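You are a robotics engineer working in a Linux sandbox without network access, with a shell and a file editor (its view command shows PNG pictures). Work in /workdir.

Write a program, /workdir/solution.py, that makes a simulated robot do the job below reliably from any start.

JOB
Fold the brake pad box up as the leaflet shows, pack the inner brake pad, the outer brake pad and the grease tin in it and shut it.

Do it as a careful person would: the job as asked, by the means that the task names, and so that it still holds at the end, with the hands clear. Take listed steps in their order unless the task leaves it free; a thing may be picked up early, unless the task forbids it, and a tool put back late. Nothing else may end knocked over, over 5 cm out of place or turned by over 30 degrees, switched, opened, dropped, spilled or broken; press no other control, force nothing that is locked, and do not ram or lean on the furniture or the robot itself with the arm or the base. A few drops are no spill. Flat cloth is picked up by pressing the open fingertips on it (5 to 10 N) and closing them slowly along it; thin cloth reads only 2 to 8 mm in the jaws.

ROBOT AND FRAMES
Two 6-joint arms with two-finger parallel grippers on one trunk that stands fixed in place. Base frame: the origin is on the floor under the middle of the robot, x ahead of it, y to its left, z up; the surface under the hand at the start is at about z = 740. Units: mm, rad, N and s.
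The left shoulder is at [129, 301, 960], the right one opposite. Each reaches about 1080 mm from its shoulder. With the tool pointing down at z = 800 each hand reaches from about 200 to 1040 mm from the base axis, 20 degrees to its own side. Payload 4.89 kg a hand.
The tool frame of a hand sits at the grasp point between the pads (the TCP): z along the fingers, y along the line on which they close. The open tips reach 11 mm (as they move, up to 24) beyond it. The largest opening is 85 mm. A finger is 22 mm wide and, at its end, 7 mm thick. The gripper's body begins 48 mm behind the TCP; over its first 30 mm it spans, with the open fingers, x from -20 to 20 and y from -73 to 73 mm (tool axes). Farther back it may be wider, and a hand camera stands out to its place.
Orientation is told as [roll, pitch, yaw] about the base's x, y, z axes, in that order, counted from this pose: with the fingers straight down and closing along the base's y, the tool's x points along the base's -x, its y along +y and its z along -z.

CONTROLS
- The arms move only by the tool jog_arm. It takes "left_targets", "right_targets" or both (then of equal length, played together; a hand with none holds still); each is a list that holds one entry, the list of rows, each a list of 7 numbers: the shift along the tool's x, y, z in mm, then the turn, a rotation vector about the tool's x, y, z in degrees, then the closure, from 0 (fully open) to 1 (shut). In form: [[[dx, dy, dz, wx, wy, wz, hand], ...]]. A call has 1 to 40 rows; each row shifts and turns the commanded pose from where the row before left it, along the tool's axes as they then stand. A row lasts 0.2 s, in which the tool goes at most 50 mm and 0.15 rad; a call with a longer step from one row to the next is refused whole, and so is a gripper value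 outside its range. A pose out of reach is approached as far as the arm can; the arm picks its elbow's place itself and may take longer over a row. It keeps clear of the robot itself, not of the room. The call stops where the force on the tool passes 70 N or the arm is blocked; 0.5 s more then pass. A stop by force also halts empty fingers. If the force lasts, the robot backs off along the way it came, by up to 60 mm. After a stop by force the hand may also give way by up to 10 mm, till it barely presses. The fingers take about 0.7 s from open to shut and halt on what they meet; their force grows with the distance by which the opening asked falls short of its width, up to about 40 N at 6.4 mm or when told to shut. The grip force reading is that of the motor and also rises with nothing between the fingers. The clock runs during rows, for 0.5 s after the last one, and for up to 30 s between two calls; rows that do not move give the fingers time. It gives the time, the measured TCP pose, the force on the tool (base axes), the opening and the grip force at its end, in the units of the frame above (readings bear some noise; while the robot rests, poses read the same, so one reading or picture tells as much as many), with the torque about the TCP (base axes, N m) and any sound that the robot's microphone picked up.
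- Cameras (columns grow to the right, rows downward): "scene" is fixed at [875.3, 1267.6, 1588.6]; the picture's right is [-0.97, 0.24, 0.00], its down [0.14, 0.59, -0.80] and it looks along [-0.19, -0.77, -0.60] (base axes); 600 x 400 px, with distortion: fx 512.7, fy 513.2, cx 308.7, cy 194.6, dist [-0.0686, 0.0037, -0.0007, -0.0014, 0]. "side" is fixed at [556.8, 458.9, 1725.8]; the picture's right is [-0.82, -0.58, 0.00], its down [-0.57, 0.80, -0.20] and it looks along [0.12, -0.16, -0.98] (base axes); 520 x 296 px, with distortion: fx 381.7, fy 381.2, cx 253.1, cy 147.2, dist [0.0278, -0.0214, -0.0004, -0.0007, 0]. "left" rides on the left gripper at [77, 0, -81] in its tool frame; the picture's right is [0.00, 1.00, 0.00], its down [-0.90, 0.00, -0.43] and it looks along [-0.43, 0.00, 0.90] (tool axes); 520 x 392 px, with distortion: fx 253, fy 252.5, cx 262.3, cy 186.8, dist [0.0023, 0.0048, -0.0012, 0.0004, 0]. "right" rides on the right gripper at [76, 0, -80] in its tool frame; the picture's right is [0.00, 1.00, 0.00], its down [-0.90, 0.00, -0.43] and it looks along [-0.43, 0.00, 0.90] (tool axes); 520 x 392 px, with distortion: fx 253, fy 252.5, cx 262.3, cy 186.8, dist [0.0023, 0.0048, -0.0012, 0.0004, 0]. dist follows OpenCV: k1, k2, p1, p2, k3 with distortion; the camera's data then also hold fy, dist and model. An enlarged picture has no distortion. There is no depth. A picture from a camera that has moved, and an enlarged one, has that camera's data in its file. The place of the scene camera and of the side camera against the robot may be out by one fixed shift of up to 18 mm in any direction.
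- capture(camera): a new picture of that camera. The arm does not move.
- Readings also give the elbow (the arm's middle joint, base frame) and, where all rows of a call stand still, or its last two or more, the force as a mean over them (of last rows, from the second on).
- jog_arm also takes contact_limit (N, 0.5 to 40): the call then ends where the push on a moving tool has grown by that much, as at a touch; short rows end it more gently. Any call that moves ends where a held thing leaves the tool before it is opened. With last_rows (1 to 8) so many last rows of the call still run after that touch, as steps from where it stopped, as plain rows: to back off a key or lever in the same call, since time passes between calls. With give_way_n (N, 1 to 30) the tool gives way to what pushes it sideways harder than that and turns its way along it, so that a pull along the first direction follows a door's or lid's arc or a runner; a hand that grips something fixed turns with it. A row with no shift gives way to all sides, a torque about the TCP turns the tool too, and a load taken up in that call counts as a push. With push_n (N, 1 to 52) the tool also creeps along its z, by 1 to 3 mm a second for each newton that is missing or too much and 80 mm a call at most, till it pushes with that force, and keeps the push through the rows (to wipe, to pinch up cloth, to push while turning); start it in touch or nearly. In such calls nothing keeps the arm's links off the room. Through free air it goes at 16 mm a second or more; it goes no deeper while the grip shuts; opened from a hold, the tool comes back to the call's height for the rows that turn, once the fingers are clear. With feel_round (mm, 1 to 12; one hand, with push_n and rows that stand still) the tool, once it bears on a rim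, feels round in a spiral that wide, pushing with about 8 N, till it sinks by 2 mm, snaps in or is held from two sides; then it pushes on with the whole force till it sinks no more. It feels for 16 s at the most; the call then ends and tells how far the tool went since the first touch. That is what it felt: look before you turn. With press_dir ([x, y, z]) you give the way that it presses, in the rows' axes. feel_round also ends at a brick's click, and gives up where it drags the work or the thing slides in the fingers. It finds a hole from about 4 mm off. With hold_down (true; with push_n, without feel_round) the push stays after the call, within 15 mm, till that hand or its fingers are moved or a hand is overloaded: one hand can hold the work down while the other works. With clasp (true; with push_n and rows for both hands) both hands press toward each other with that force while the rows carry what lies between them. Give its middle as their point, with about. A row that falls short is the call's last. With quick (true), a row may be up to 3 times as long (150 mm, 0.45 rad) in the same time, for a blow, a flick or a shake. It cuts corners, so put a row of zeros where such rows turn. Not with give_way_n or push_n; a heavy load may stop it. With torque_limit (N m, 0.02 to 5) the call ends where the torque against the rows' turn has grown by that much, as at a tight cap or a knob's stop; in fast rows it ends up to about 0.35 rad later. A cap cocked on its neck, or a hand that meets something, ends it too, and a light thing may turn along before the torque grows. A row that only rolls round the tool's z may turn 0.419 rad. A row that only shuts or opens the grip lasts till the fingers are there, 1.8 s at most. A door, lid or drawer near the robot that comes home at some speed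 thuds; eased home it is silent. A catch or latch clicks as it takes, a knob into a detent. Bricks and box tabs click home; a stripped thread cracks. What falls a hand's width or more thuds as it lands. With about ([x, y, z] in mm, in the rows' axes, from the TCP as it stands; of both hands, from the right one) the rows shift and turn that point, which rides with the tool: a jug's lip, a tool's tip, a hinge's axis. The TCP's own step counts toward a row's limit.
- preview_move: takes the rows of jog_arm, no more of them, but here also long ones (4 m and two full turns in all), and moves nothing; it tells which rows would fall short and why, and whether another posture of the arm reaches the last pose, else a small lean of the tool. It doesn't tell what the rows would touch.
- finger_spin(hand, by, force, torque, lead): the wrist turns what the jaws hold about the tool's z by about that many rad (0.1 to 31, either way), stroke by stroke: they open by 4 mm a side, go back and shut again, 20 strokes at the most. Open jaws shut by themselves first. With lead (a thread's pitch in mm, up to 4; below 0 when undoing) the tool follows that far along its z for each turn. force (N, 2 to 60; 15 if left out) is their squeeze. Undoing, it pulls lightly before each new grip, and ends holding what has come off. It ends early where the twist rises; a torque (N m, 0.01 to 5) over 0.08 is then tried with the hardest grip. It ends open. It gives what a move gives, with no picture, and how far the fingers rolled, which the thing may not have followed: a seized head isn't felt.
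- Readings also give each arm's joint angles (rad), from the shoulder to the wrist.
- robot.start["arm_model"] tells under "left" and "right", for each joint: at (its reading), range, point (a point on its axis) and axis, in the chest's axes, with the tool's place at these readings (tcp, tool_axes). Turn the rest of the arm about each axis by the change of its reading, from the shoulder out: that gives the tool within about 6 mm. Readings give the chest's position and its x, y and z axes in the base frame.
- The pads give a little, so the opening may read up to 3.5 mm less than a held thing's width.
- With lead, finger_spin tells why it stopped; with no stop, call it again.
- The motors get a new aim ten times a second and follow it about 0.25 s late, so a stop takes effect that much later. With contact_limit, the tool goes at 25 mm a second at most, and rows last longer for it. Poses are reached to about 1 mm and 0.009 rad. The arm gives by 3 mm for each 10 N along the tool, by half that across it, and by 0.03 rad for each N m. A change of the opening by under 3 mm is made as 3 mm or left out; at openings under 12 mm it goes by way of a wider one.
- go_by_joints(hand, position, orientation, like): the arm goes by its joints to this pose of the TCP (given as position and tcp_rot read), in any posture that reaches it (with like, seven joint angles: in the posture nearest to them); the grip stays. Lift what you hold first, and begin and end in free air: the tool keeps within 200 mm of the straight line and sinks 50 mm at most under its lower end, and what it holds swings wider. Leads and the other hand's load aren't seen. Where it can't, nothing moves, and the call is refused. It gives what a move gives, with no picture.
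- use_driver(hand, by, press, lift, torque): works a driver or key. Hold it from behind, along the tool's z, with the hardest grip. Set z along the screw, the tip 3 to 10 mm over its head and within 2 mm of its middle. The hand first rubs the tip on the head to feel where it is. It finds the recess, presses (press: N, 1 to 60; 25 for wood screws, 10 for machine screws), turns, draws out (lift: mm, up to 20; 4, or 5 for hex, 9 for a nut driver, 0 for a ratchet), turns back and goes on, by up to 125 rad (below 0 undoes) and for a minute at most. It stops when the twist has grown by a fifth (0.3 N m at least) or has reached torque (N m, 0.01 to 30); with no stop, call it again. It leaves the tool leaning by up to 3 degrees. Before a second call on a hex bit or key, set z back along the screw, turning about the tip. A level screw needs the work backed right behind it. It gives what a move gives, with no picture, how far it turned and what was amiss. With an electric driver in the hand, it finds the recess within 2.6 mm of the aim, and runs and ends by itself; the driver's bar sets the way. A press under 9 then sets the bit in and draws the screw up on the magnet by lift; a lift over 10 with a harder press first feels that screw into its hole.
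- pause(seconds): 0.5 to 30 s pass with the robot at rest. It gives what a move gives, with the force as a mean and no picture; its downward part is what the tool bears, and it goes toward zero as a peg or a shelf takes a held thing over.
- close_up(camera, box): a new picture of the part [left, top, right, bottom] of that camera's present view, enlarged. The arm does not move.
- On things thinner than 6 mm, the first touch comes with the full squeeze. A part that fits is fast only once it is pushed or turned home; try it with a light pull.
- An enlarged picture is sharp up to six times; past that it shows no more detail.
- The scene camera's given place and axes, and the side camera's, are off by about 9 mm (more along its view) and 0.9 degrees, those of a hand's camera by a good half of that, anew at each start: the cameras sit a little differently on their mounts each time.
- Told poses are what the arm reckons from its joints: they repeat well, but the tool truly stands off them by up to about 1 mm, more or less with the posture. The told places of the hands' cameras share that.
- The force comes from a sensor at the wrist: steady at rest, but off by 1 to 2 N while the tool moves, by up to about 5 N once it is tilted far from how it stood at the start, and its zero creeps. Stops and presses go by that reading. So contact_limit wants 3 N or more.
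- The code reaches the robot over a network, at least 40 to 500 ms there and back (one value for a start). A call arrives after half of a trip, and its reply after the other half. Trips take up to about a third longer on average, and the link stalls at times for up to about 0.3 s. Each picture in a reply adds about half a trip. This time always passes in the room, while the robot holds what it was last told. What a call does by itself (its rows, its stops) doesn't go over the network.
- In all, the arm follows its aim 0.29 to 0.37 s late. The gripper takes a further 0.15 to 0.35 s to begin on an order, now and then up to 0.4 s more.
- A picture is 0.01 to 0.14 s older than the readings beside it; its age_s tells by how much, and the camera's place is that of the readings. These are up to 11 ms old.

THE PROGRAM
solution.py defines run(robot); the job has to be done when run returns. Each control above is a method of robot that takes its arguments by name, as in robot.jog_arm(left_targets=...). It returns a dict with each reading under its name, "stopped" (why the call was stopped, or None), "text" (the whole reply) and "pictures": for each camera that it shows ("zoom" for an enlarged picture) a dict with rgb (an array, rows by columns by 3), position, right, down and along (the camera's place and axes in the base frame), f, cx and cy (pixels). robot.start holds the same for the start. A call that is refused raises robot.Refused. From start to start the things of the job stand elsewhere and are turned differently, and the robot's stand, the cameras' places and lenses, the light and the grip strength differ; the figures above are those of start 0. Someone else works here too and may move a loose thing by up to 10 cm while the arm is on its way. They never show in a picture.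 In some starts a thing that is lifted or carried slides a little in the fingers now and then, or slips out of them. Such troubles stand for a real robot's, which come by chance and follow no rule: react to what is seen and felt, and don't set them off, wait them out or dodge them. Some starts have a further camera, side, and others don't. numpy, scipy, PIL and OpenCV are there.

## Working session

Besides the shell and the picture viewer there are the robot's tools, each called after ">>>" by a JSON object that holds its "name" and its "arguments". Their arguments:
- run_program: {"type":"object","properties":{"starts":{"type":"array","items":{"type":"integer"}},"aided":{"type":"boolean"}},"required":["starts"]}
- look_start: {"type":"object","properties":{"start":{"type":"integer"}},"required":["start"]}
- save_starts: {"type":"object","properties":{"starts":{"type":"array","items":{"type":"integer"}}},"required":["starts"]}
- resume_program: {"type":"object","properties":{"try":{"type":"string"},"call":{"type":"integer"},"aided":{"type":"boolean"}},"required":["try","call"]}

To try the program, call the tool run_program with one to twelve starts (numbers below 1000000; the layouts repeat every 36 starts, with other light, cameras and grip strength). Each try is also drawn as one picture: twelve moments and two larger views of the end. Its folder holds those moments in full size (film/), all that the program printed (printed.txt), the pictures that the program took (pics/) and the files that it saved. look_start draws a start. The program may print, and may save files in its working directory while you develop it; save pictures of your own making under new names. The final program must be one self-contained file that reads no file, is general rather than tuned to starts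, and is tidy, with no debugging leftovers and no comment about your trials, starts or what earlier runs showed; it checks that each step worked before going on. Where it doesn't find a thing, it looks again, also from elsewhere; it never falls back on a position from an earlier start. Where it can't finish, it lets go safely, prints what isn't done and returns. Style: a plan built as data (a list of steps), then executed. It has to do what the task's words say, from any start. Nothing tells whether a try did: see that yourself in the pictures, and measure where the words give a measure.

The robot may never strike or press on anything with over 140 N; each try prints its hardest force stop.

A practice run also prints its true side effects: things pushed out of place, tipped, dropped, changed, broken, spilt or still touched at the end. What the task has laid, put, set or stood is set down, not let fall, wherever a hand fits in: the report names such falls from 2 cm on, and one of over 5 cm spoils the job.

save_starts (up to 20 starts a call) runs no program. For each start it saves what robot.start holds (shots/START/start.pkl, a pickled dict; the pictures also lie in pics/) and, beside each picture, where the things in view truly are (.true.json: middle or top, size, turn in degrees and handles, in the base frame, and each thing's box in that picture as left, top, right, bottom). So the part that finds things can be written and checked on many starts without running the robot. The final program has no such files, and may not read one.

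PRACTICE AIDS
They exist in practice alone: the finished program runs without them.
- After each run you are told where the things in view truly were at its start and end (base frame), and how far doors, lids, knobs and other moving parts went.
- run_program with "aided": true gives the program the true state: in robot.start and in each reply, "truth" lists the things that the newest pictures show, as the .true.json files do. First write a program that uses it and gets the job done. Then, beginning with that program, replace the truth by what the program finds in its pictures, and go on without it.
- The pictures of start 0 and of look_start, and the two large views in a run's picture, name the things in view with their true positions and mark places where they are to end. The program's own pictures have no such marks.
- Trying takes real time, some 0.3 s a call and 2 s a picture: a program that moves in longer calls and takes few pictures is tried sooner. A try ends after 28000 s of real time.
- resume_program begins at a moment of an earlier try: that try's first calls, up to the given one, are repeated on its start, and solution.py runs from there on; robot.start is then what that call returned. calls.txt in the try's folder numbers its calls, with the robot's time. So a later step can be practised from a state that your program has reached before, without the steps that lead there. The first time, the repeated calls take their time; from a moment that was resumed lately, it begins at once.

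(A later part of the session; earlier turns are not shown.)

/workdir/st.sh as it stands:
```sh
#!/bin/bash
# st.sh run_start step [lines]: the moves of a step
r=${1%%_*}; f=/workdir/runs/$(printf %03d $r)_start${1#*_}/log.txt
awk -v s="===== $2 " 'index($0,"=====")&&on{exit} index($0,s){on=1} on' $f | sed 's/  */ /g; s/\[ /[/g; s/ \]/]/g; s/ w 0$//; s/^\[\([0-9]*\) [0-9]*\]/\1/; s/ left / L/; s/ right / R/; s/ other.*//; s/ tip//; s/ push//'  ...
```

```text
fold up the front wall and roll it over the ears: stopped in row 20 (left hand): the force on the tool passed its limit at 74 N (the readings are from after the stop); the commanded pose is now the measured one
fold up the front wall and roll it over the ears: the inner wall has slipped from the finger
fold up the front wall and roll it over the ears: the inner wall has slipped from the finger
fold up the front wall and roll it over the ears: the inner wall has slipped from the finger
fold up the front wall and roll it over the ears: the inner wall has slipped from the finger
fold up the front wall and roll it over the ears: the inner wall has slipped from the finger
Not done: fold up the front wall and roll it over the ears; fold the lid's left wing; fold the lid's right wing; fold the lid's flap; crease the lid; raise the back wall; make sure of room for shutting; pack the inner brake pad; pack the outer brake pad; pack the grease tin; shut the lid and tuck in its flap

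start 47: the program ran to its end; ended at 1368 s after 499 calls; force stops 0; side effects: none; picture: runs/085_start47/film.png
truly, at the start (base frame, mm): brake pad box middle [678.0, 478.0, 741.0], turned 100.0 degrees; inner brake pad middle [901.0, 339.0, 749.0], turned -68.0 degrees; brake pad box inside top [676.0, 478.0, 743.0], turned 100.0 degrees; outer brake pad middle [825.0, 248.0, 749.0], turned -98.0 degrees; grease tin middle [593.0, 237.0, 749.0], turned -80.0 degrees; brake pad box lid middle [495.0, 445.0, 741.0], turned to -0.0 degrees (shut 90.0, open 0.0); brake pad box right lid wing middle [474.0, 547.0, 741.0], turned to 0.0 degrees (shut 90.0, open 0.0); brake pad box lid flap middle [410.0, 430.0, 741.0], turned to 0.0 degrees (shut 90.0, open 0.0); brake pad box back wall middle [584.0, 461.0, 741.0], turned to -0.0 degrees (shut 90.0, open 0.0); brake pad box right back ear middle [565.0, 573.0, 741.0], turned to 0.0 degrees (shut 90.0, open 0.0); brake pad box left lid wing middle [510.0, 343.0, 741.0], turned to 0.0 degrees (shut 90.0, open 0.0); brake pad box left back ear middle [604.0, 350.0, 741.0], turned to 0.0 degrees (shut 90.0, open 0.0); brake pad box right side middle [658.0, 589.0, 741.0], turned to 0.0 degrees (shut 90.0, open 0.0); brake pad box left side middle [698.0, 367.0, 741.0], turned to 0.0 degrees (shut 90.0, open 0.0); box leaflet middle [927.0, 102.0, 873.0], turned -135.0 degrees; brake pad box front wall middle [772.0, 495.0, 741.0], turned to -0.0 degrees (shut 90.0, open 0.0)
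truly, at the end (base frame, mm): brake pad box middle [468.0, 128.0, 741.0], turned 93.0 degrees; inner brake pad middle [470.0, 80.0, 752.0], turned 2.0 degrees; brake pad box inside top [466.0, 128.0, 743.0], turned 93.0 degrees; outer brake pad middle [460.0, 178.0, 752.0], turned -177.0 degrees; grease tin middle [465.0, 126.0, 752.0], turned -78.0 degrees; brake pad box right side middle [464.0, 219.0, 763.0], turned to 91.6 degrees (shut 90.0, open 0.0); brake pad box right lid wing middle [459.0, 214.0, 765.0], turned to 92.8 degrees (shut 90.0, open 0.0); brake pad box right back ear middle [394.0, 191.0, 762.0], turned to 89.4 degrees (shut 90.0, open 0.0)
truly, parts that move: brake pad box lid turns from 90 (shut) to 0 (open) degrees: -0 at the start, -0.2 to 95.4 on the way, 95.4 at the end; brake pad box right lid wing turns from 90 (shut) to 0 (open) degrees: 0 at the start, 0 to 172 on the way, 92.8 at the end; brake pad box lid flap turns from 90 (shut) to 0 (open) degrees: 0 at the start, 0 to 93.9 on the way, 84.1 at the end; brake pad box back wall turns from 90 (shut) to 0 (open) degrees: -0 at the start, -0.3 to 90.6 on the way, 87.2 at the end; brake pad box right back ear turns from 90 (shut) to 0 (open) degrees: 0 at the start, -78.9 to 158.3 on the way, 89.4 at the end; brake pad box left lid wing turns from 90 (shut) to 0 (open) degrees: 0 at the start, 0 to 172 on the way, 94.9 at the end; brake pad box left back ear turns from 90 (shut) to 0 (open) degrees: 0 at the start, -78.9 to 156 on the way, 89.4 at the end; brake pad box right side turns from 90 (shut) to 0 (open) degrees: 0 at the start, 0 to 161.2 on the way, 91.6 at the end
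The box is folded, packed and shut.

start 48: the program ran to its end; ended at 1493 s after 551 calls; force stops 0; side effects: none; picture: runs/085_start48/film.png
truly, at the start (base frame, mm): brake pad box middle [743.0, -85.0, 741.0], turned -94.0 degrees; inner brake pad middle [1016.0, -345.0, 749.0], turned -151.0 degrees; brake pad box inside top [745.0, -85.0, 743.0], turned -94.0 degrees; outer brake pad middle [616.0, -292.0, 749.0], turned -134.0 degrees; grease tin middle [763.0, -297.0, 749.0], turned 149.0 degrees; brake pad box left front ear middle [653.0, 35.0, 741.0], turned to -0.0 degrees (shut 90.0, open 0.0); brake pad box left side middle [751.0, 28.0, 741.0], turned to 0.0 degrees (shut 90.0, open 0.0); brake pad box inner wall middle [598.0, -75.0, 741.0], turned to 0.0 degrees (shut 90.0, open 0.0); brake pad box wall top middle [622.0, -76.0, 741.0], turned to -0.0 degrees (shut 90.0, open 0.0); brake pad box front wall middle [647.0, -78.0, 741.0], turned to -0.0 degrees (shut 90.0, open 0.0); box leaflet middle [727.0, -484.0, 873.0], turned 180.0 degrees; brake pad box right front ear middle [637.0, -191.0, 741.0], turned to -0.0 degrees (shut 90.0, open 0.0); brake pad box left back ear middle [846.0, 21.0, 741.0], turned to 0.0 degrees (shut 90.0, open 0.0); brake pad box right side middle [735.0, -198.0, 741.0], turned to 0.0 degrees (shut 90.0, open 0.0)
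truly, at the end (base frame, mm): brake pad box middle [545.0, -131.0, 741.0], turned -69.0 degrees; inner brake pad middle [531.0, -84.0, 752.0], turned -158.0 degrees; brake pad box inside top [546.0, -130.0, 743.0], turned -69.0 degrees; outer brake pad middle [566.0, -175.0, 752.0], turned -160.0 degrees; grease tin middle [548.0, -129.0, 752.0], turned 138.0 degrees; brake pad box right front ear middle [502.0, -217.0, 763.0], turned to 89.5 degrees (shut 90.0, open 0.0); brake pad box wall top middle [478.0, -156.0, 785.0], turned to 88.1 degrees (shut 90.0, open 0.0); brake pad box front wall middle [475.0, -158.0, 763.0], turned to 89.3 degrees (shut 90.0, open 0.0); brake pad box inner wall middle [482.0, -155.0, 764.0], turned to 90.9 degrees (shut 90.0, open 0.0); brake pad box lid flap middle [486.0, -153.0, 763.0], turned to 84.9 degrees (shut 90.0, open 0.0); brake pad box right side middle [578.0, -216.0, 763.0], turned to 89.5 degrees (shut 90.0, open 0.0); brake pad box right lid wing middle [580.0, -209.0, 766.0], turned to 94.6 degrees (shut 90.0, open 0.0); brake pad box lid middle [551.0, -128.0, 782.0], turned to 94.6 degrees (shut 90.0, open 0.0); brake pad box left front ear middle [456.0, -97.0, 762.0], turned to 89.6 degrees (shut 90.0, open 0.0)
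truly, parts that move: brake pad box left front ear turns from 90 (shut) to 0 (open) degrees: -0 at the start, -78.9 to 156.7 on the way, 89.6 at the end; brake pad box left side turns from 90 (shut) to 0 (open) degrees: 0 at the start, -0.1 to 161 on the way, 91.4 at the end; brake pad box inner wall turns from 90 (shut) to 0 (open) degrees: 0 at the start, -0.1 to 98.7 on the way, 90.9 at the end; brake pad box wall top turns from 90 (shut) to 0 (open) degrees: -0 at the start, -0.1 to 99 on the way, 88.1 at the end; brake pad box front wall turns from 90 (shut) to 0 (open) degrees: -0 at the start, -0.1 to 90.6 on the way, 89.3 at the end; brake pad box right front ear turns from 90 (shut) to 0 (open) degrees: -0 at the start, -78.9 to 154.9 on the way, 89.5 at the end; brake pad box left back ear turns from 90 (shut) to 0 (open) degrees: 0 at the start, -78.9 to 157 on the way, 89.4 at the end; brake pad box right side turns from 90 (shut) to 0 (open) degrees: 0 at the start, 0 to 161.1 on the way, 89.5 at the end
The box is folded, packed and shut.

start 59: the program ran to its end; ended at 1186 s after 465 calls; force stops 0; side effects: none; picture: runs/085_start59/film.png
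truly, at the start (base frame, mm): brake pad box middle [624.0, -117.0, 741.0], turned 91.0 degrees; inner brake pad middle [1053.0, -308.0, 749.0], turned -116.0 degrees; brake pad box inside top [622.0, -117.0, 743.0], turned 91.0 degrees; outer brake pad middle [889.0, -267.0, 749.0], turned -6.0 degrees; grease tin middle [752.0, -313.0, 749.0], turned -32.0 degrees; box leaflet middle [718.0, -519.0, 873.0], turned -178.0 degrees; brake pad box right back ear middle [527.0, -6.0, 741.0], turned to 0.0 degrees (shut 90.0, open 0.0); brake pad box left back ear middle [531.0, -231.0, 741.0], turned to 0.0 degrees (shut 90.0, open 0.0); brake pad box right side middle [622.0, -4.0, 741.0], turned to 0.0 degrees (shut 90.0, open 0.0); brake pad box left side middle [626.0, -230.0, 741.0], turned to 0.0 degrees (shut 90.0, open 0.0); brake pad box right lid wing middle [433.0, -17.0, 741.0], turned to 0.0 degrees (shut 90.0, open 0.0); brake pad box left lid wing middle [437.0, -223.0, 741.0], turned to 0.0 degrees (shut 90.0, open 0.0); brake pad box left front ear middle [724.0, -228.0, 741.0], turned to -0.0 degrees (shut 90.0, open 0.0); brake pad box right front ear middle [720.0, -3.0, 741.0], turned to -0.0 degrees (shut 90.0, open 0.0); brake pad box back wall middle [528.0, -119.0, 741.0], turned to -0.0 degrees (shut 90.0, open 0.0); brake pad box lid middle [438.0, -120.0, 741.0], turned to 0.0 degrees (shut 90.0, open 0.0)
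truly, at the end (base frame, mm): brake pad box middle [600.0, -124.0, 741.0], turned 104.0 degrees; inner brake pad middle [608.0, -169.0, 752.0], turned -166.0 degrees; brake pad box inside top [599.0, -124.0, 743.0], turned 104.0 degrees; outer brake pad middle [585.0, -78.0, 752.0], turned 15.0 degrees; grease tin middle [597.0, -123.0, 752.0], turned -17.0 degrees; brake pad box left back ear middle [547.0, -205.0, 762.0], turned to 89.4 degrees (shut 90.0, open 0.0); brake pad box back wall middle [527.0, -142.0, 763.0], turned to 87.2 degrees (shut 90.0, open 0.0); brake pad box left lid wing middle [616.0, -208.0, 766.0], turned to 93.8 degrees (shut 90.0, open 0.0); brake pad box left side middle [622.0, -212.0, 763.0], turned to 91.5 degrees (shut 90.0, open 0.0)
truly, parts that move: brake pad box right back ear turns from 90 (shut) to 0 (open) degrees: 0 at the start, -78.9 to 156.3 on the way, 89.4 at the end; brake pad box left back ear turns from 90 (shut) to 0 (open) degrees: 0 at the start, -78.9 to 158 on the way, 89.4 at the end; brake pad box right side turns from 90 (shut) to 0 (open) degrees: 0 at the start, 0 to 161.1 on the way, 90.7 at the end; brake pad box left side turns from 90 (shut) to 0 (open) degrees: 0 at the start, -0.1 to 161 on the way, 91.5 at the end; brake pad box right lid wing turns from 90 (shut) to 0 (open) degrees: 0 at the start, 0 to 172 on the way, 93.5 at the end; brake pad box left lid wing turns from 90 (shut) to 0 (open) degrees: 0 at the start, 0 to 172 on the way, 93.8 at the end; brake pad box left front ear turns from 90 (shut) to 0 (open) degrees: -0 at the start, -78.9 to 156.8 on the way, 89.6 at the end; brake pad box right front ear turns from 90 (shut) to 0 (open) degrees: -0 at the start, -78.9 to 157.5 on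 the way, 89.6 at the end
The box is folded, packed and shut.

start 62: the program ran to its end; ended at 1346 s after 504 calls; force stops 0; side effects: none; picture: runs/085_start62/film.png
truly, at the start (base frame, mm): brake pad box middle [746.0, 282.0, 741.0], turned 99.0 degrees; inner brake pad middle [1027.0, 551.0, 749.0], turned 131.0 degrees; brake pad box inside top [744.0, 282.0, 743.0], turned 99.0 degrees; outer brake pad middle [829.0, 108.0, 749.0], turned 28.0 degrees; grease tin middle [680.0, 33.0, 749.0], turned 133.0 degrees; brake pad box right back ear middle [634.0, 378.0, 741.0], turned to 0.0 degrees (shut 90.0, open 0.0); brake pad box right side middle [728.0, 394.0, 741.0], turned to 0.0 degrees (shut 90.0, open 0.0); brake pad box right lid wing middle [543.0, 353.0, 741.0], turned to 0.0 degrees (shut 90.0, open 0.0); brake pad box back wall middle [652.0, 266.0, 741.0], turned to -0.0 degrees (shut 90.0, open 0.0); brake pad box right front ear middle [824.0, 409.0, 741.0], turned to -0.0 degrees (shut 90.0, open 0.0); brake pad box left lid wing middle [576.0, 149.0, 741.0], turned to 0.0 degrees (shut 90.0, open 0.0); brake pad box lid middle [562.0, 252.0, 741.0], turned to 0.0 degrees (shut 90.0, open 0.0); brake pad box left back ear middle [670.0, 155.0, 741.0], turned to 0.0 degrees (shut 90.0, open 0.0); brake pad box lid flap middle [477.0, 238.0, 741.0], turned to 0.0 degrees (shut 90.0, open 0.0); brake pad box front wall middle [841.0, 297.0, 741.0], turned to -0.0 degrees (shut 90.0, open 0.0); brake pad box wall top middle [865.0, 301.0, 741.0], turned to -0.0 degrees (shut 90.0, open 0.0)
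truly, at the end (base frame, mm): brake pad box middle [501.0, 145.0, 741.0], turned 95.0 degrees; inner brake pad middle [503.0, 95.0, 752.0], turned -176.0 degrees; brake pad box inside top [499.0, 144.0, 743.0], turned 95.0 degrees; outer brake pad middle [494.0, 192.0, 752.0], turned 6.0 degrees; grease tin middle [497.0, 143.0, 752.0], turned 179.0 degrees; brake pad box right lid wing middle [488.0, 230.0, 766.0], turned to 92.6 degrees (shut 90.0, open 0.0); brake pad box right side middle [492.0, 235.0, 763.0], turned to 91.3 degrees (shut 90.0, open 0.0); brake pad box right back ear middle [424.0, 204.0, 762.0], turned to 89.4 degrees (shut 90.0, open 0.0)
truly, parts that move: brake pad box right back ear turns from 90 (shut) to 0 (open) degrees: 0 at the start, -78.9 to 157.8 on the way, 89.4 at the end; brake pad box right side turns from 90 (shut) to 0 (open) degrees: 0 at the start, 0 to 161.1 on the way, 91.3 at the end; brake pad box right lid wing turns from 90 (shut) to 0 (open) degrees: 0 at the start, 0 to 172 on the way, 92.6 at the end; brake pad box back wall turns from 90 (shut) to 0 (open) degrees: -0 at the start, -0.3 to 90.6 on the way, 87.2 at the end; brake pad box right front ear turns from 90 (shut) to 0 (open) degrees: -0 at the start, -78.9 to 156.6 on the way, 89.6 at the end; brake pad box left lid wing turns from 90 (shut) to 0 (open) degrees: 0 at the start, 0 to 172 on the way, 93.3 at the end; brake pad box lid turns from 90 (shut) to 0 (open) degrees: 0 at the start, -0.2 to 94.6 on the way, 94.6 at the end; brake pad box left back ear turns from 90 (shut) to 0 (open) degrees: 0 at the start, -78.9 to 159.3 on the way, 89.4 at the end
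The box is folded, packed and shut.

start 68: the program ran to its end; ended at 1215 s after 432 calls; force stops 6, the hardest at 74 N; side effects: none; picture: runs/085_start68/film.png
truly, at the start (base frame, mm): brake pad box middle [798.0, 515.0, 741.0], turned 113.0 degrees; inner brake pad middle [981.0, 362.0, 749.0], turned -27.0 degrees; brake pad box inside top [797.0, 515.0, 743.0], turned 113.0 degrees; outer brake pad middle [881.0, 279.0, 749.0], turned 110.0 degrees; grease tin middle [692.0, 257.0, 749.0], turned 99.0 degrees; brake pad box right lid wing middle [584.0, 537.0, 741.0], turned to 0.0 degrees (shut 90.0, open 0.0); brake pad box lid flap middle [547.0, 409.0, 741.0], turned to 0.0 degrees (shut 90.0, open 0.0); brake pad box lid middle [627.0, 443.0, 741.0], turned to -0.0 degrees (shut 90.0, open 0.0); brake pad box right back ear middle [667.0, 582.0, 741.0], turned to 0.0 degrees (shut 90.0, open 0.0); brake pad box back wall middle [710.0, 478.0, 741.0], turned to -0.0 degrees (shut 90.0, open 0.0); brake pad box left lid wing middle [664.0, 347.0, 741.0], turned to 0.0 degrees (shut 90.0, open 0.0); brake pad box right side middle [754.0, 619.0, 741.0], turned to 0.0 degrees (shut 90.0, open 0.0)
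truly, at the end (base frame, mm): brake pad box middle [472.0, 129.0, 741.0], turned 144.0 degrees; inner brake pad middle [971.0, 364.0, 749.0], turned -118.0 degrees; brake pad box inside top [471.0, 127.0, 743.0], turned 144.0 degrees; outer brake pad middle [637.0, -113.0, 749.0], turned 111.0 degrees; grease tin middle [932.0, 273.0, 749.0], turned 100.0 degrees; brake pad box right front ear middle [459.0, 222.0, 764.0], turned to 95.5 degrees (shut 90.0, open 0.0); brake pad box inner wall middle [526.0, 202.0, 800.0], turned to 55.5 degrees (shut 90.0, open 0.0); brake pad box wall top middle [532.0, 210.0, 779.0], turned to 13.4 degrees (shut 90.0, open 0.0); brake pad box right side middle [397.0, 183.0, 763.0], turned to 87.0 degrees (shut 90.0, open 0.0); brake pad box front wall middle [523.0, 199.0, 759.0], turned to 53.6 degrees (shut 90.0, open 0.0)
truly, parts that move: brake pad box right lid wing turns from 90 (shut) to 0 (open) degrees: 0 at the start, 0 to 1.2 on the way, 1.2 at the end; brake pad box lid flap turns from 90 (shut) to 0 (open) degrees: 0 at the start, 0 to 0 on the way, 0 at the end; brake pad box lid turns from 90 (shut) to 0 (open) degrees: -0 at the start, -0.9 to -0 on the way, -0.5 at the end; brake pad box right back ear turns from 90 (shut) to 0 (open) degrees: 0 at the start, -78.9 to 156.3 on the way, 85.7 at the end; brake pad box back wall turns from 90 (shut) to 0 (open) degrees: -0 at the start, -0 to 6.3 on the way, 0.3 at the end; brake pad box left lid wing turns from 90 (shut) to 0 (open) degrees: 0 at the start, 0 to 0.2 on the way, 0.1 at the end; brake pad box right side turns from 90 (shut) to 0 (open) degrees: 0 at the start, 0 to 161 on the way, 87 at the end; brake pad box left side turns from 90 (shut) to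 0 (open) degrees: 0 at the start, 0 to 161.1 on the way, 79.6 at the end
slide the blank within reach: the grease tin isn't in the jaws
fold up the front wall and roll it over the ears: the inner wall has slipped from the finger
fold up the front wall and roll it over the ears: the inner wall has slipped from the finger
fold up the front wall and roll it over the ears: stopped in row 19 (left hand): the force on the tool passed its limit at 74 N (the readings are from after the stop); the commanded pose is now the measured one
fold up the front wall and roll it over the ears: stopped in row 19 (left hand): the force on the tool passed its limit at 73 N (the readings are from after the stop); the commanded pose is now the measured one
fold up the front wall and roll it over the ears: stopped in row 18 (left hand): the force on the tool passed its limit at 73 N (the readings are from after the stop); the commanded pose is now the measured one
fold up the front wall and roll it over the ears: stopped in row 18 (left hand): the force on the tool passed its limit at 74 N (the readings are from after the stop); the commanded pose is now the measured one
fold up the front wall and roll it over the ears: stopped in row 4 (right hand): the force on the tool passed its limit at 70 N (the readings are from after the stop); the commanded pose is now the measured one
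fold up the front wall and roll it over the ears: stopped in row 16 (left hand): the force on the tool passed its limit at 74 N (the readings are from after the stop); the commanded pose is now the measured one
Not done: fold up the front wall and roll it over the ears; fold the lid's left wing; fold the lid's right wing; fold the lid's flap; crease the lid; raise the back wall; make sure of room for shutting; pack the inner brake pad; pack the outer brake pad; pack the grease tin; shut the lid and tuck in its flap
```

```bash
cd /workdir; W=200 ./st.sh 85_46 7 45; echo; W=200 ./st.sh 85_68 7 45
```

```text
206 ===== 7 fold up the front wall and roll it over the ears
207 R10 [-3. 30.1 65.4] aim [-2.8 29. 65.4] [-0.4 -0.1 -0.1]
208 R3 [-3.1 28.7 65.3] aim [-2.8 29. 65.4] [-0.8 -0.3 0.]
209 R7 [-3. 28.4 15.9] aim [-2.8 29. 15.4] [-0.1 0.1 0.]
210 R4 [-2.8 28.4 8.4] aim [-2.8 29. 7.4] [0. 0. -0.5]
211 R2 [-2.5 28.2 7.2] aim [-2.8 29. -0.4] [1.3 -3. -16.8]
212 R1 [-2.5 28.2 7.3] aim [-2.8 29. 0.6] [0.6 -2. -13.6]
214 see share 0.98 moved 2.0 box [631.8 -73.4] 104.0 err [-0.4 0.3] -0.0 | ls=94/92 lfe=91/86 lbe=90/88 rs=94/92 rfe=89/87 rbe=88/87
215 L36 [-0.1 -181.3 58.2] aim [0. -181. 57.] [-0.4 -0.4 -0.4]
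216 L3 [0.1 -181.5 57.] aim [0. -181. 57.] [-0.2 -0.7 0.3]
217 L6 [-0. -181.7 12.2] aim [0. -181. 12.] [-0.3 0.7 -0.5]
218 R5 [-0.7 27.7 6.5] aim [-1.9 32. -15.7] [-0.8 0.7 -46.9]
219 R1 [-0.7 27.7 6.5] aim [-1.8 29.5 -13.8] [0.8 -3.6 -44.5]
220 L7 [0.2 -180.8 -0.1] aim [0.5 -180.4 -2.7] [-0.7 1.5 -3.9]
221 L8 [0. -175.9 0.] aim [0.9 -173.7 -5.5] [-0.3 5.2 -8.5]
222 L4 [0.1 -175.6 0.2] aim [-1.6 -166.2 -5.5] [0.1 24.1 -6.6]
223 L2 [0. -175.5 0.1] aim [-1.2 -170.1 -2.5] [-1.8 15.3 -2.8]
224 L1 [0. -175.5 0.1] aim [-0.4 -169.2 -3.8] [0.7 16.4 -4.1]
225 L11 [0.5 -174.1 13.7] aim [0.8 -169.4 11.6] [3.6 12.9 -0.4]
226 L18 [1.4 -153.9 34.6] aim [1.7 -154.4 34.6] [-0.3 1.1 -0.2]
228 L4 [1.2 -185.3 36.5] aim [1.2 -186. 36.6] [0. 0.2 -0.4]
231 L83 [-0.4 -34.1 4.1] aim [0. -32.5 4.5] [0. 0.5 -0.3]
232 R2 [-0.4 28. 6.5] aim [-1.4 35.7 -17.9] [1.3 9.5 -49.7]
233 L2 [-0.9 -35.2 4.4] aim [-0.1 -35. 4.7] [-0.4 0.8 -0.4]
234 L2 [-0.5 -37.7 4.9] aim [-0.1 -37.6 4.9] [-0.5 0.8 -0.4]
235 L2 [-0.4 -40.4 4.8] aim [-0.1 -40.1 5.1] [-0. 0.3 0.]
236 L2 [-0.7 -43. 4.7] aim [-0.1 -42.6 5.] [-0.2 0.4 0.]
237 L2 [-0.9 -45.4 4.9] aim [-0.1 -45.1 5.] [-0.3 0.5 0.]
238 L2 [-0.8 -47.8 4.6] aim [-0.1 -47.6 5.] [-0.2 0.4 -0.4]
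238 TROUBLE the inner wall has slipped from the finger ['carry_out', 'do', '<lambda>', 'crease', 'perform', 'shove']
239 L8 [-0.7 -47.2 85.4] aim [-0.8 -47.8 85.] [-0.1 0.7 0.]
240 R14 [0.3 27.6 84.5] aim [-0.3 28.4 85.] [-0.5 -0.3 0.2]
243 see share 0.98 moved 2.4 box [631.4 -71.2] 104.1 err [0.7 -0.5] 0.1 | fw=1/0 wt=4/0? iw=31/36? ls=94/92 lfe=91/86 lbe=90/88 rs=94/92 rfe=89/87? rbe=88/87
244 R10 [-2.8 28.5 65.6] aim [-2.8 29. 65.4] [0.2 0.3 0.5]
245 R3 [-2.6 28.5 65.6] aim [-2.8 29. 65.4] [-0. 0.3 0.1]
246 R7 [-2.4 28.2 15.] aim [-2.8 29. 15.4] [-0.4 0.1 -0.3]
247 R4 [-2.5 28.1 8.1] aim [-2.8 29. 7.4] [0.1 0.4 -1.5]
248 R2 [-2.6 28.2 7.1] aim [-2.8 29. 0.1] [1.2 -2.1 -15.9]
250 see share 0.98 moved 1.9 box [630.7 -73.1] 104.1 err [-1. 0.5] 0.1 | fw=1/0 wt=4/0 iw=31/36? ls=94/92 lfe=91/86 lbe=90/88 rs=94/92 rfe=89/87 rbe=88/87
251 L36 [0.5 -183.6 75.] aim [-0. -183. 75.] [-0. 0.3 -0.3]
252 L3 [0.4 -183.4 75.4] aim [-0. -183. 75.] [-0.6 0.7 -0.3]
253 L6 [0.1 -183.2 29.5] aim [-0. -183. 30.] [0.6 -0.5 -0.4]
256 L82 [0.1 -33. 4.9] aim [-0. -32. 4.5] [0.4 -0. -0.2]
257 R6 [-0.8 27.6 7.] aim [-1.6 37.5 -18.7] [-0.6 14.7 -50.4]
258 R1 [-0.8 27.6 7.] aim [-1.5 35.4 -16.7] [0.9 10.5 -48.3]

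249 ===== 7 fold up the front wall and roll it over the ears
250 R16 [-33.7 29.6 63.5] aim [-33.6 29.6 63.6] [0. 0.1 -1.7]
251 R3 [-33.8 29.6 63.6] aim [-33.6 29.6 63.6] [-0.1 0. -1.9]
252 R7 [-33.9 29.4 14.3] aim [-33.6 29.6 13.6] [0.4 0.7 0.2]
253 R4 [-33.9 29.6 5.8] aim [-33.6 29.6 5.6] [0. 0. -0.2]
254 R3 [-33.8 29.4 4.6] aim [-33.6 29.6 -4.2] [1.8 -3. -15.2]
256 see share 1.00 moved 1.3 box [613.9 233.3] 106.4 err [-0.6 0.3] 0.4 | ls=94/92 lfe=91/89 lbe=95/89 rs=95/92 rfe=87/88 rbe=87/86
257 L38 [0.1 -183.3 58.9] aim [0. -181. 57.] [-0.6 -0.2 0.4]
258 L3 [0.7 -180.5 56.8] aim [0. -181. 57.] [0.2 0.3 0.5]
259 L6 [0.7 -180. 12.4] aim [0. -181. 12.] [-0.5 -0.3 -0.5]
260 R5 [-34.2 30.3 4.1] aim [-37.3 35.2 -23.4] [-4.3 1.7 -47.3]
261 R2 [-34.1 30.2 4.1] aim [-35.7 32.3 -20.4] [1.1 -3.9 -43.8]
262 L7 [0.3 -179.5 -0.1] aim [0.2 -180.2 -2.3] [0.9 -0.4 -3.1]
263 L7 [1.3 -176.3 0.9] aim [0.5 -173.5 -4.6] [0.1 10.5 -6.7]
264 L4 [1.1 -175.9 1.1] aim [-0.8 -167. -5.5] [-2.8 24.2 -5.6]
265 L2 [1.3 -175.8 1.] aim [0.8 -170.6 -3.4] [0.8 17.7 -2.9]
266 L11 [1.8 -173.9 15.5] aim [1.4 -170.2 12.6] [1.4 12.4 -1.]
267 L18 [1.9 -154.8 36.5] aim [1.8 -154.9 35.9] [-0.6 0.1 -0.5]
269 L4 [2.2 -186. 36.8] aim [1.6 -186.6 37.1] [-0.6 -0.3 0.]
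272 L83 [-0.1 -32.7 5.6] aim [0. -32.8 4.5] [-0.1 -0.4 -0.1]
273 R3 [-34.2 30.4 4.2] aim [-34.5 39.6 -25.8] [1. 11.6 -49.7]
274 L2 [0.3 -35.3 5.5] aim [-0. -35.4 4.8] [-0.3 -0.3 -0.4]
275 L2 [-0.3 -38.1 5.5] aim [-0.1 -38. 5.] [-0.3 -0.1 -0.5]
276 L2 [-0.2 -40.9 5.6] aim [-0.1 -40.5 5.2] [-0. -0.5 -0.4]
277 L2 [0.1 -43.2 5.9] aim [-0.1 -43.1 5.5] [-0.6 -0.3 -0.1]
278 L2 [0.1 -45.8 6.1] aim [-0.1 -45.7 5.5] [-0.6 -0.4 -0.2]
279 L2 [-0.1 -48.4 6.3] aim [-0.2 -48.2 5.7] [-0.4 -0.5 0.]
279 TROUBLE the inner wall has slipped from the finger ['carry_out', 'do', '<lambda>', 'crease', 'perform', 'shove']
280 L8 [0.5 -48.4 85.] aim [-0.1 -48.4 85.] [-0.1 -0.3 0.4]
281 R15 [-34.8 30.5 84.9] aim [-34.3 30.7 85.] [0.6 0.5 0.8]
284 see share 0.99 moved 1.8 box [612.7 233.3] 106.8 err [-0.6 0.4] -0.2 | fw=-1/-0? wt=25/-0? iw=2/35? ls=94/92 lfe=91/89 lbe=95/89 rs=95/92 rfe=87/87 rbe=87/86
286 R16 [-33.5 31. 63.] aim [-33.6 29.6 63.6] [0.3 0.7 -0.3]
287 R3 [-34.2 28.5 63.2] aim [-33.6 29.6 63.6] [0.1 0.4 0.1]
288 R7 [-33.9 28.4 12.7] aim [-33.6 29.6 13.6] [-0.1 0.1 -0.6]
289 R4 [-33.5 28.1 5.3] aim [-33.6 29.6 5.6] [0.6 -0.8 -1.8]
290 R3 [-33.3 28.2 4.7] aim [-33.6 29.6 -3.2] [2.6 -3.5 -16.1]
292 see share 0.99 moved 0.6 box [613. 233.7] 106.8 err [-0.3 0.1] -0.2 | fw=-1/-0 wt=25/-0 iw=2/35? ls=94/92 lfe=91/89 lbe=95/89 rs=95/92 rfe=87/87 rbe=87/86
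293 L38 [-1.3 -182.7 76.] aim [0. -183. 75.] [-0.5 -0.5 0.1]
294 L3 [0.5 -183.4 74.6] aim [0. -183. 75.] [-0.3 -0. -0.2]
295 L6 [0.1 -183.6 29.8] aim [0. -183. 30.] [0.2 -0.5 -0.1]
298 L82 [-0.2 -33.2 3.7] aim [0. -32. 4.5] [-0.3 0.2 0.2]
299 R7 [-33.5 28.2 4.4] aim [-35.5 41.3 -27.2] [-0.4 17.9 -52.4]
300 R2 [-33.5 28.4 4.4] aim [-35.8 37.2 -22.8] [-0.6 8.6 -47.5]
301 L2 [0.7 -35.1 4.2] aim [0. -34.5 4.4] [-0.1 -0.4 0.3]
302 L2 [0.4 -36.9 3.8] aim [0. -36.9 4.3] [0.2 -0.5 0.5]
```

```bash
cd /workdir; W=200 ./st.sh 85_40 7 34 | tail -24; echo; W=200 ./st.sh 85_59 7 30 | tail -20
```

```text
156 L5 [0.9 28.5 6.] aim [-5.4 27.2 -13.3] [-8.1 -3.3 -44.3]
157 L1 [1. 28.5 6.] aim [-2.3 27.1 -12.3] [0.1 -3.8 -44.2]
158 R7 [-0.8 -181. -0.1] aim [-0.6 -181.3 -1.8] [1.8 0.6 -4.5]
159 R7 [0.1 -176.3 0.] aim [-1.3 -175.6 -3.5] [-0.2 3.2 -6.6]
160 R1 [0.1 -176.3 0.] aim [-1.3 -175.6 -4.1] [0.3 3.9 -9.1]
161 R4 [-0.1 -176.1 0.1] aim [-0.6 -169. -1.1] [0.2 21.1 -4.5]
162 R1 [-0.1 -176. 0.1] aim [-0.7 -170.5 -1.2] [2. 15.9 -3.6]
163 R1 [-0.1 -175.9 0.1] aim [-1.6 -170.2 -1.6] [-1.4 17.7 -3.5]
164 R11 [-0.3 -174.5 13.] aim [-2. -170.2 12.8] [-4.2 11.8 -0.6]
165 R18 [-1.2 -157.8 36.7] aim [-2.3 -154.8 34.6] [-1.1 8.4 -5.6]
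167 R4 [-0.6 -183.9 34.] aim [-1. -184.1 33.8] [-0.4 -0.6 0.]
170 R83 [-0.3 -31.4 6.2] aim [-0. -32.9 4.5] [-0.2 -3.1 -2.]
171 L2 [1.3 29. 5.8] aim [-2.3 32.9 -14.4] [1.6 11.4 -49.4]
172 R2 [-0.2 -33.3 6.3] aim [0.4 -35.1 5.8] [0. -6.9 2.2]
173 R2 [-0.5 -35.7 4.6] aim [0.2 -37.7 5.2] [-0.8 -7.9 4.9]
174 R3 [-0.5 -38.8 3.2] aim [-0.3 -40.7 3.3] [-3.8 -8.7 6.]
175 R3 [-0.6 -39.5 3.1] aim [-0.9 -43.6 1.3] [-3.7 -13.1 1.4]
176 R2 [-0.6 -40.1 3.1] aim [-0.9 -46.1 1.6] [-2.7 -18.5 2.1]
177 R2 [-0.8 -43.3 3.5] aim [-0.8 -48.5 1.9] [-2.2 -16.1 1.2]
178 R2 [-0.8 -46. 4.] aim [-0.6 -50.9 2.6] [-1.8 -15.1 1.1]
179 R2 [-0.9 -48.8 4.2] aim [-0.4 -53.2 3.1] [-0.8 -15.1 2.8]
180 SOUND heard: click, click
180 R26 [-1.1 -55.7 10.5] aim [-1.8 -66.6 -0.4] [-1.4 -29.4 -16.6]
182 R7 [-0.6 -49.2 10.2] aim [-0. -48.9 9.] [-0.2 -0.1 -0.3]

173 R4 [2.6 29.6 6.5] aim [1.7 32.5 -14.5] [-1.6 0.7 -43.3]
174 R1 [2.6 29.6 6.4] aim [2.1 30.6 -14.5] [-0. -3.7 -44.7]
175 L7 [0.7 -180.2 -0.4] aim [0.5 -180.4 -2.7] [0.4 -0.7 -3.5]
176 L8 [1. -176.7 -0.3] aim [1. -173.8 -5.5] [1.3 5.6 -4.9]
177 L1 [1. -176.7 -0.4] aim [1. -173.8 -7.6] [0.7 4.9 -8.7]
178 L5 [1.3 -176.3 -0.2] aim [-1.5 -166. -7.4] [-3.1 21.2 -9.3]
179 L2 [1.2 -176.1 -0.2] aim [-0.4 -169.3 -3.6] [-0.8 16.6 -2.6]
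180 L11 [1.4 -174.5 14.4] aim [0.9 -169.6 11.8] [2.7 12.6 -1.]
181 L18 [2. -157.9 38.5] aim [1.8 -154.7 34.8] [0.2 7.7 -2.8]
183 L4 [1.1 -185.5 36.8] aim [1.1 -186.3 36.7] [-0.5 -0.2 -0.4]
186 L83 [-0.5 -31.2 5.3] aim [0. -33.1 4.5] [0.4 -2.7 -1.8]
187 R2 [2.7 30. 6.4] aim [2.5 36.7 -18.1] [-0.8 9.7 -52.3]
188 R1 [2.7 29.9 6.3] aim [2.9 36.2 -16.] [2.5 8.9 -48.5]
189 L3 [-0.4 -32.5 4.8] aim [-0.3 -36. 5.9] [0.1 -5.4 1.1]
190 L2 [-0.3 -34.1 4.] aim [-0.3 -38.4 5.7] [1.2 -6.4 2.7]
191 L2 [-0.2 -36.7 2.8] aim [-0. -40.7 4.7] [2. -6.3 2.4]
192 L2 [0.2 -38.7 2.6] aim [0.2 -43. 3.8] [1.2 -6.5 1.9]
193 L2 [0.2 -39.6 2.4] aim [0.3 -45.3 3.2] [-1.9 -10.8 0.8]
194 L2 [0.1 -39.9 2.5] aim [0.2 -48. 3.7] [-1.5 -16.9 -0.9]
195 L3 [0.2 -43.4 3.6] aim [-0.3 -50.9 5.8] [-1.5 -16.5 0.7]
```

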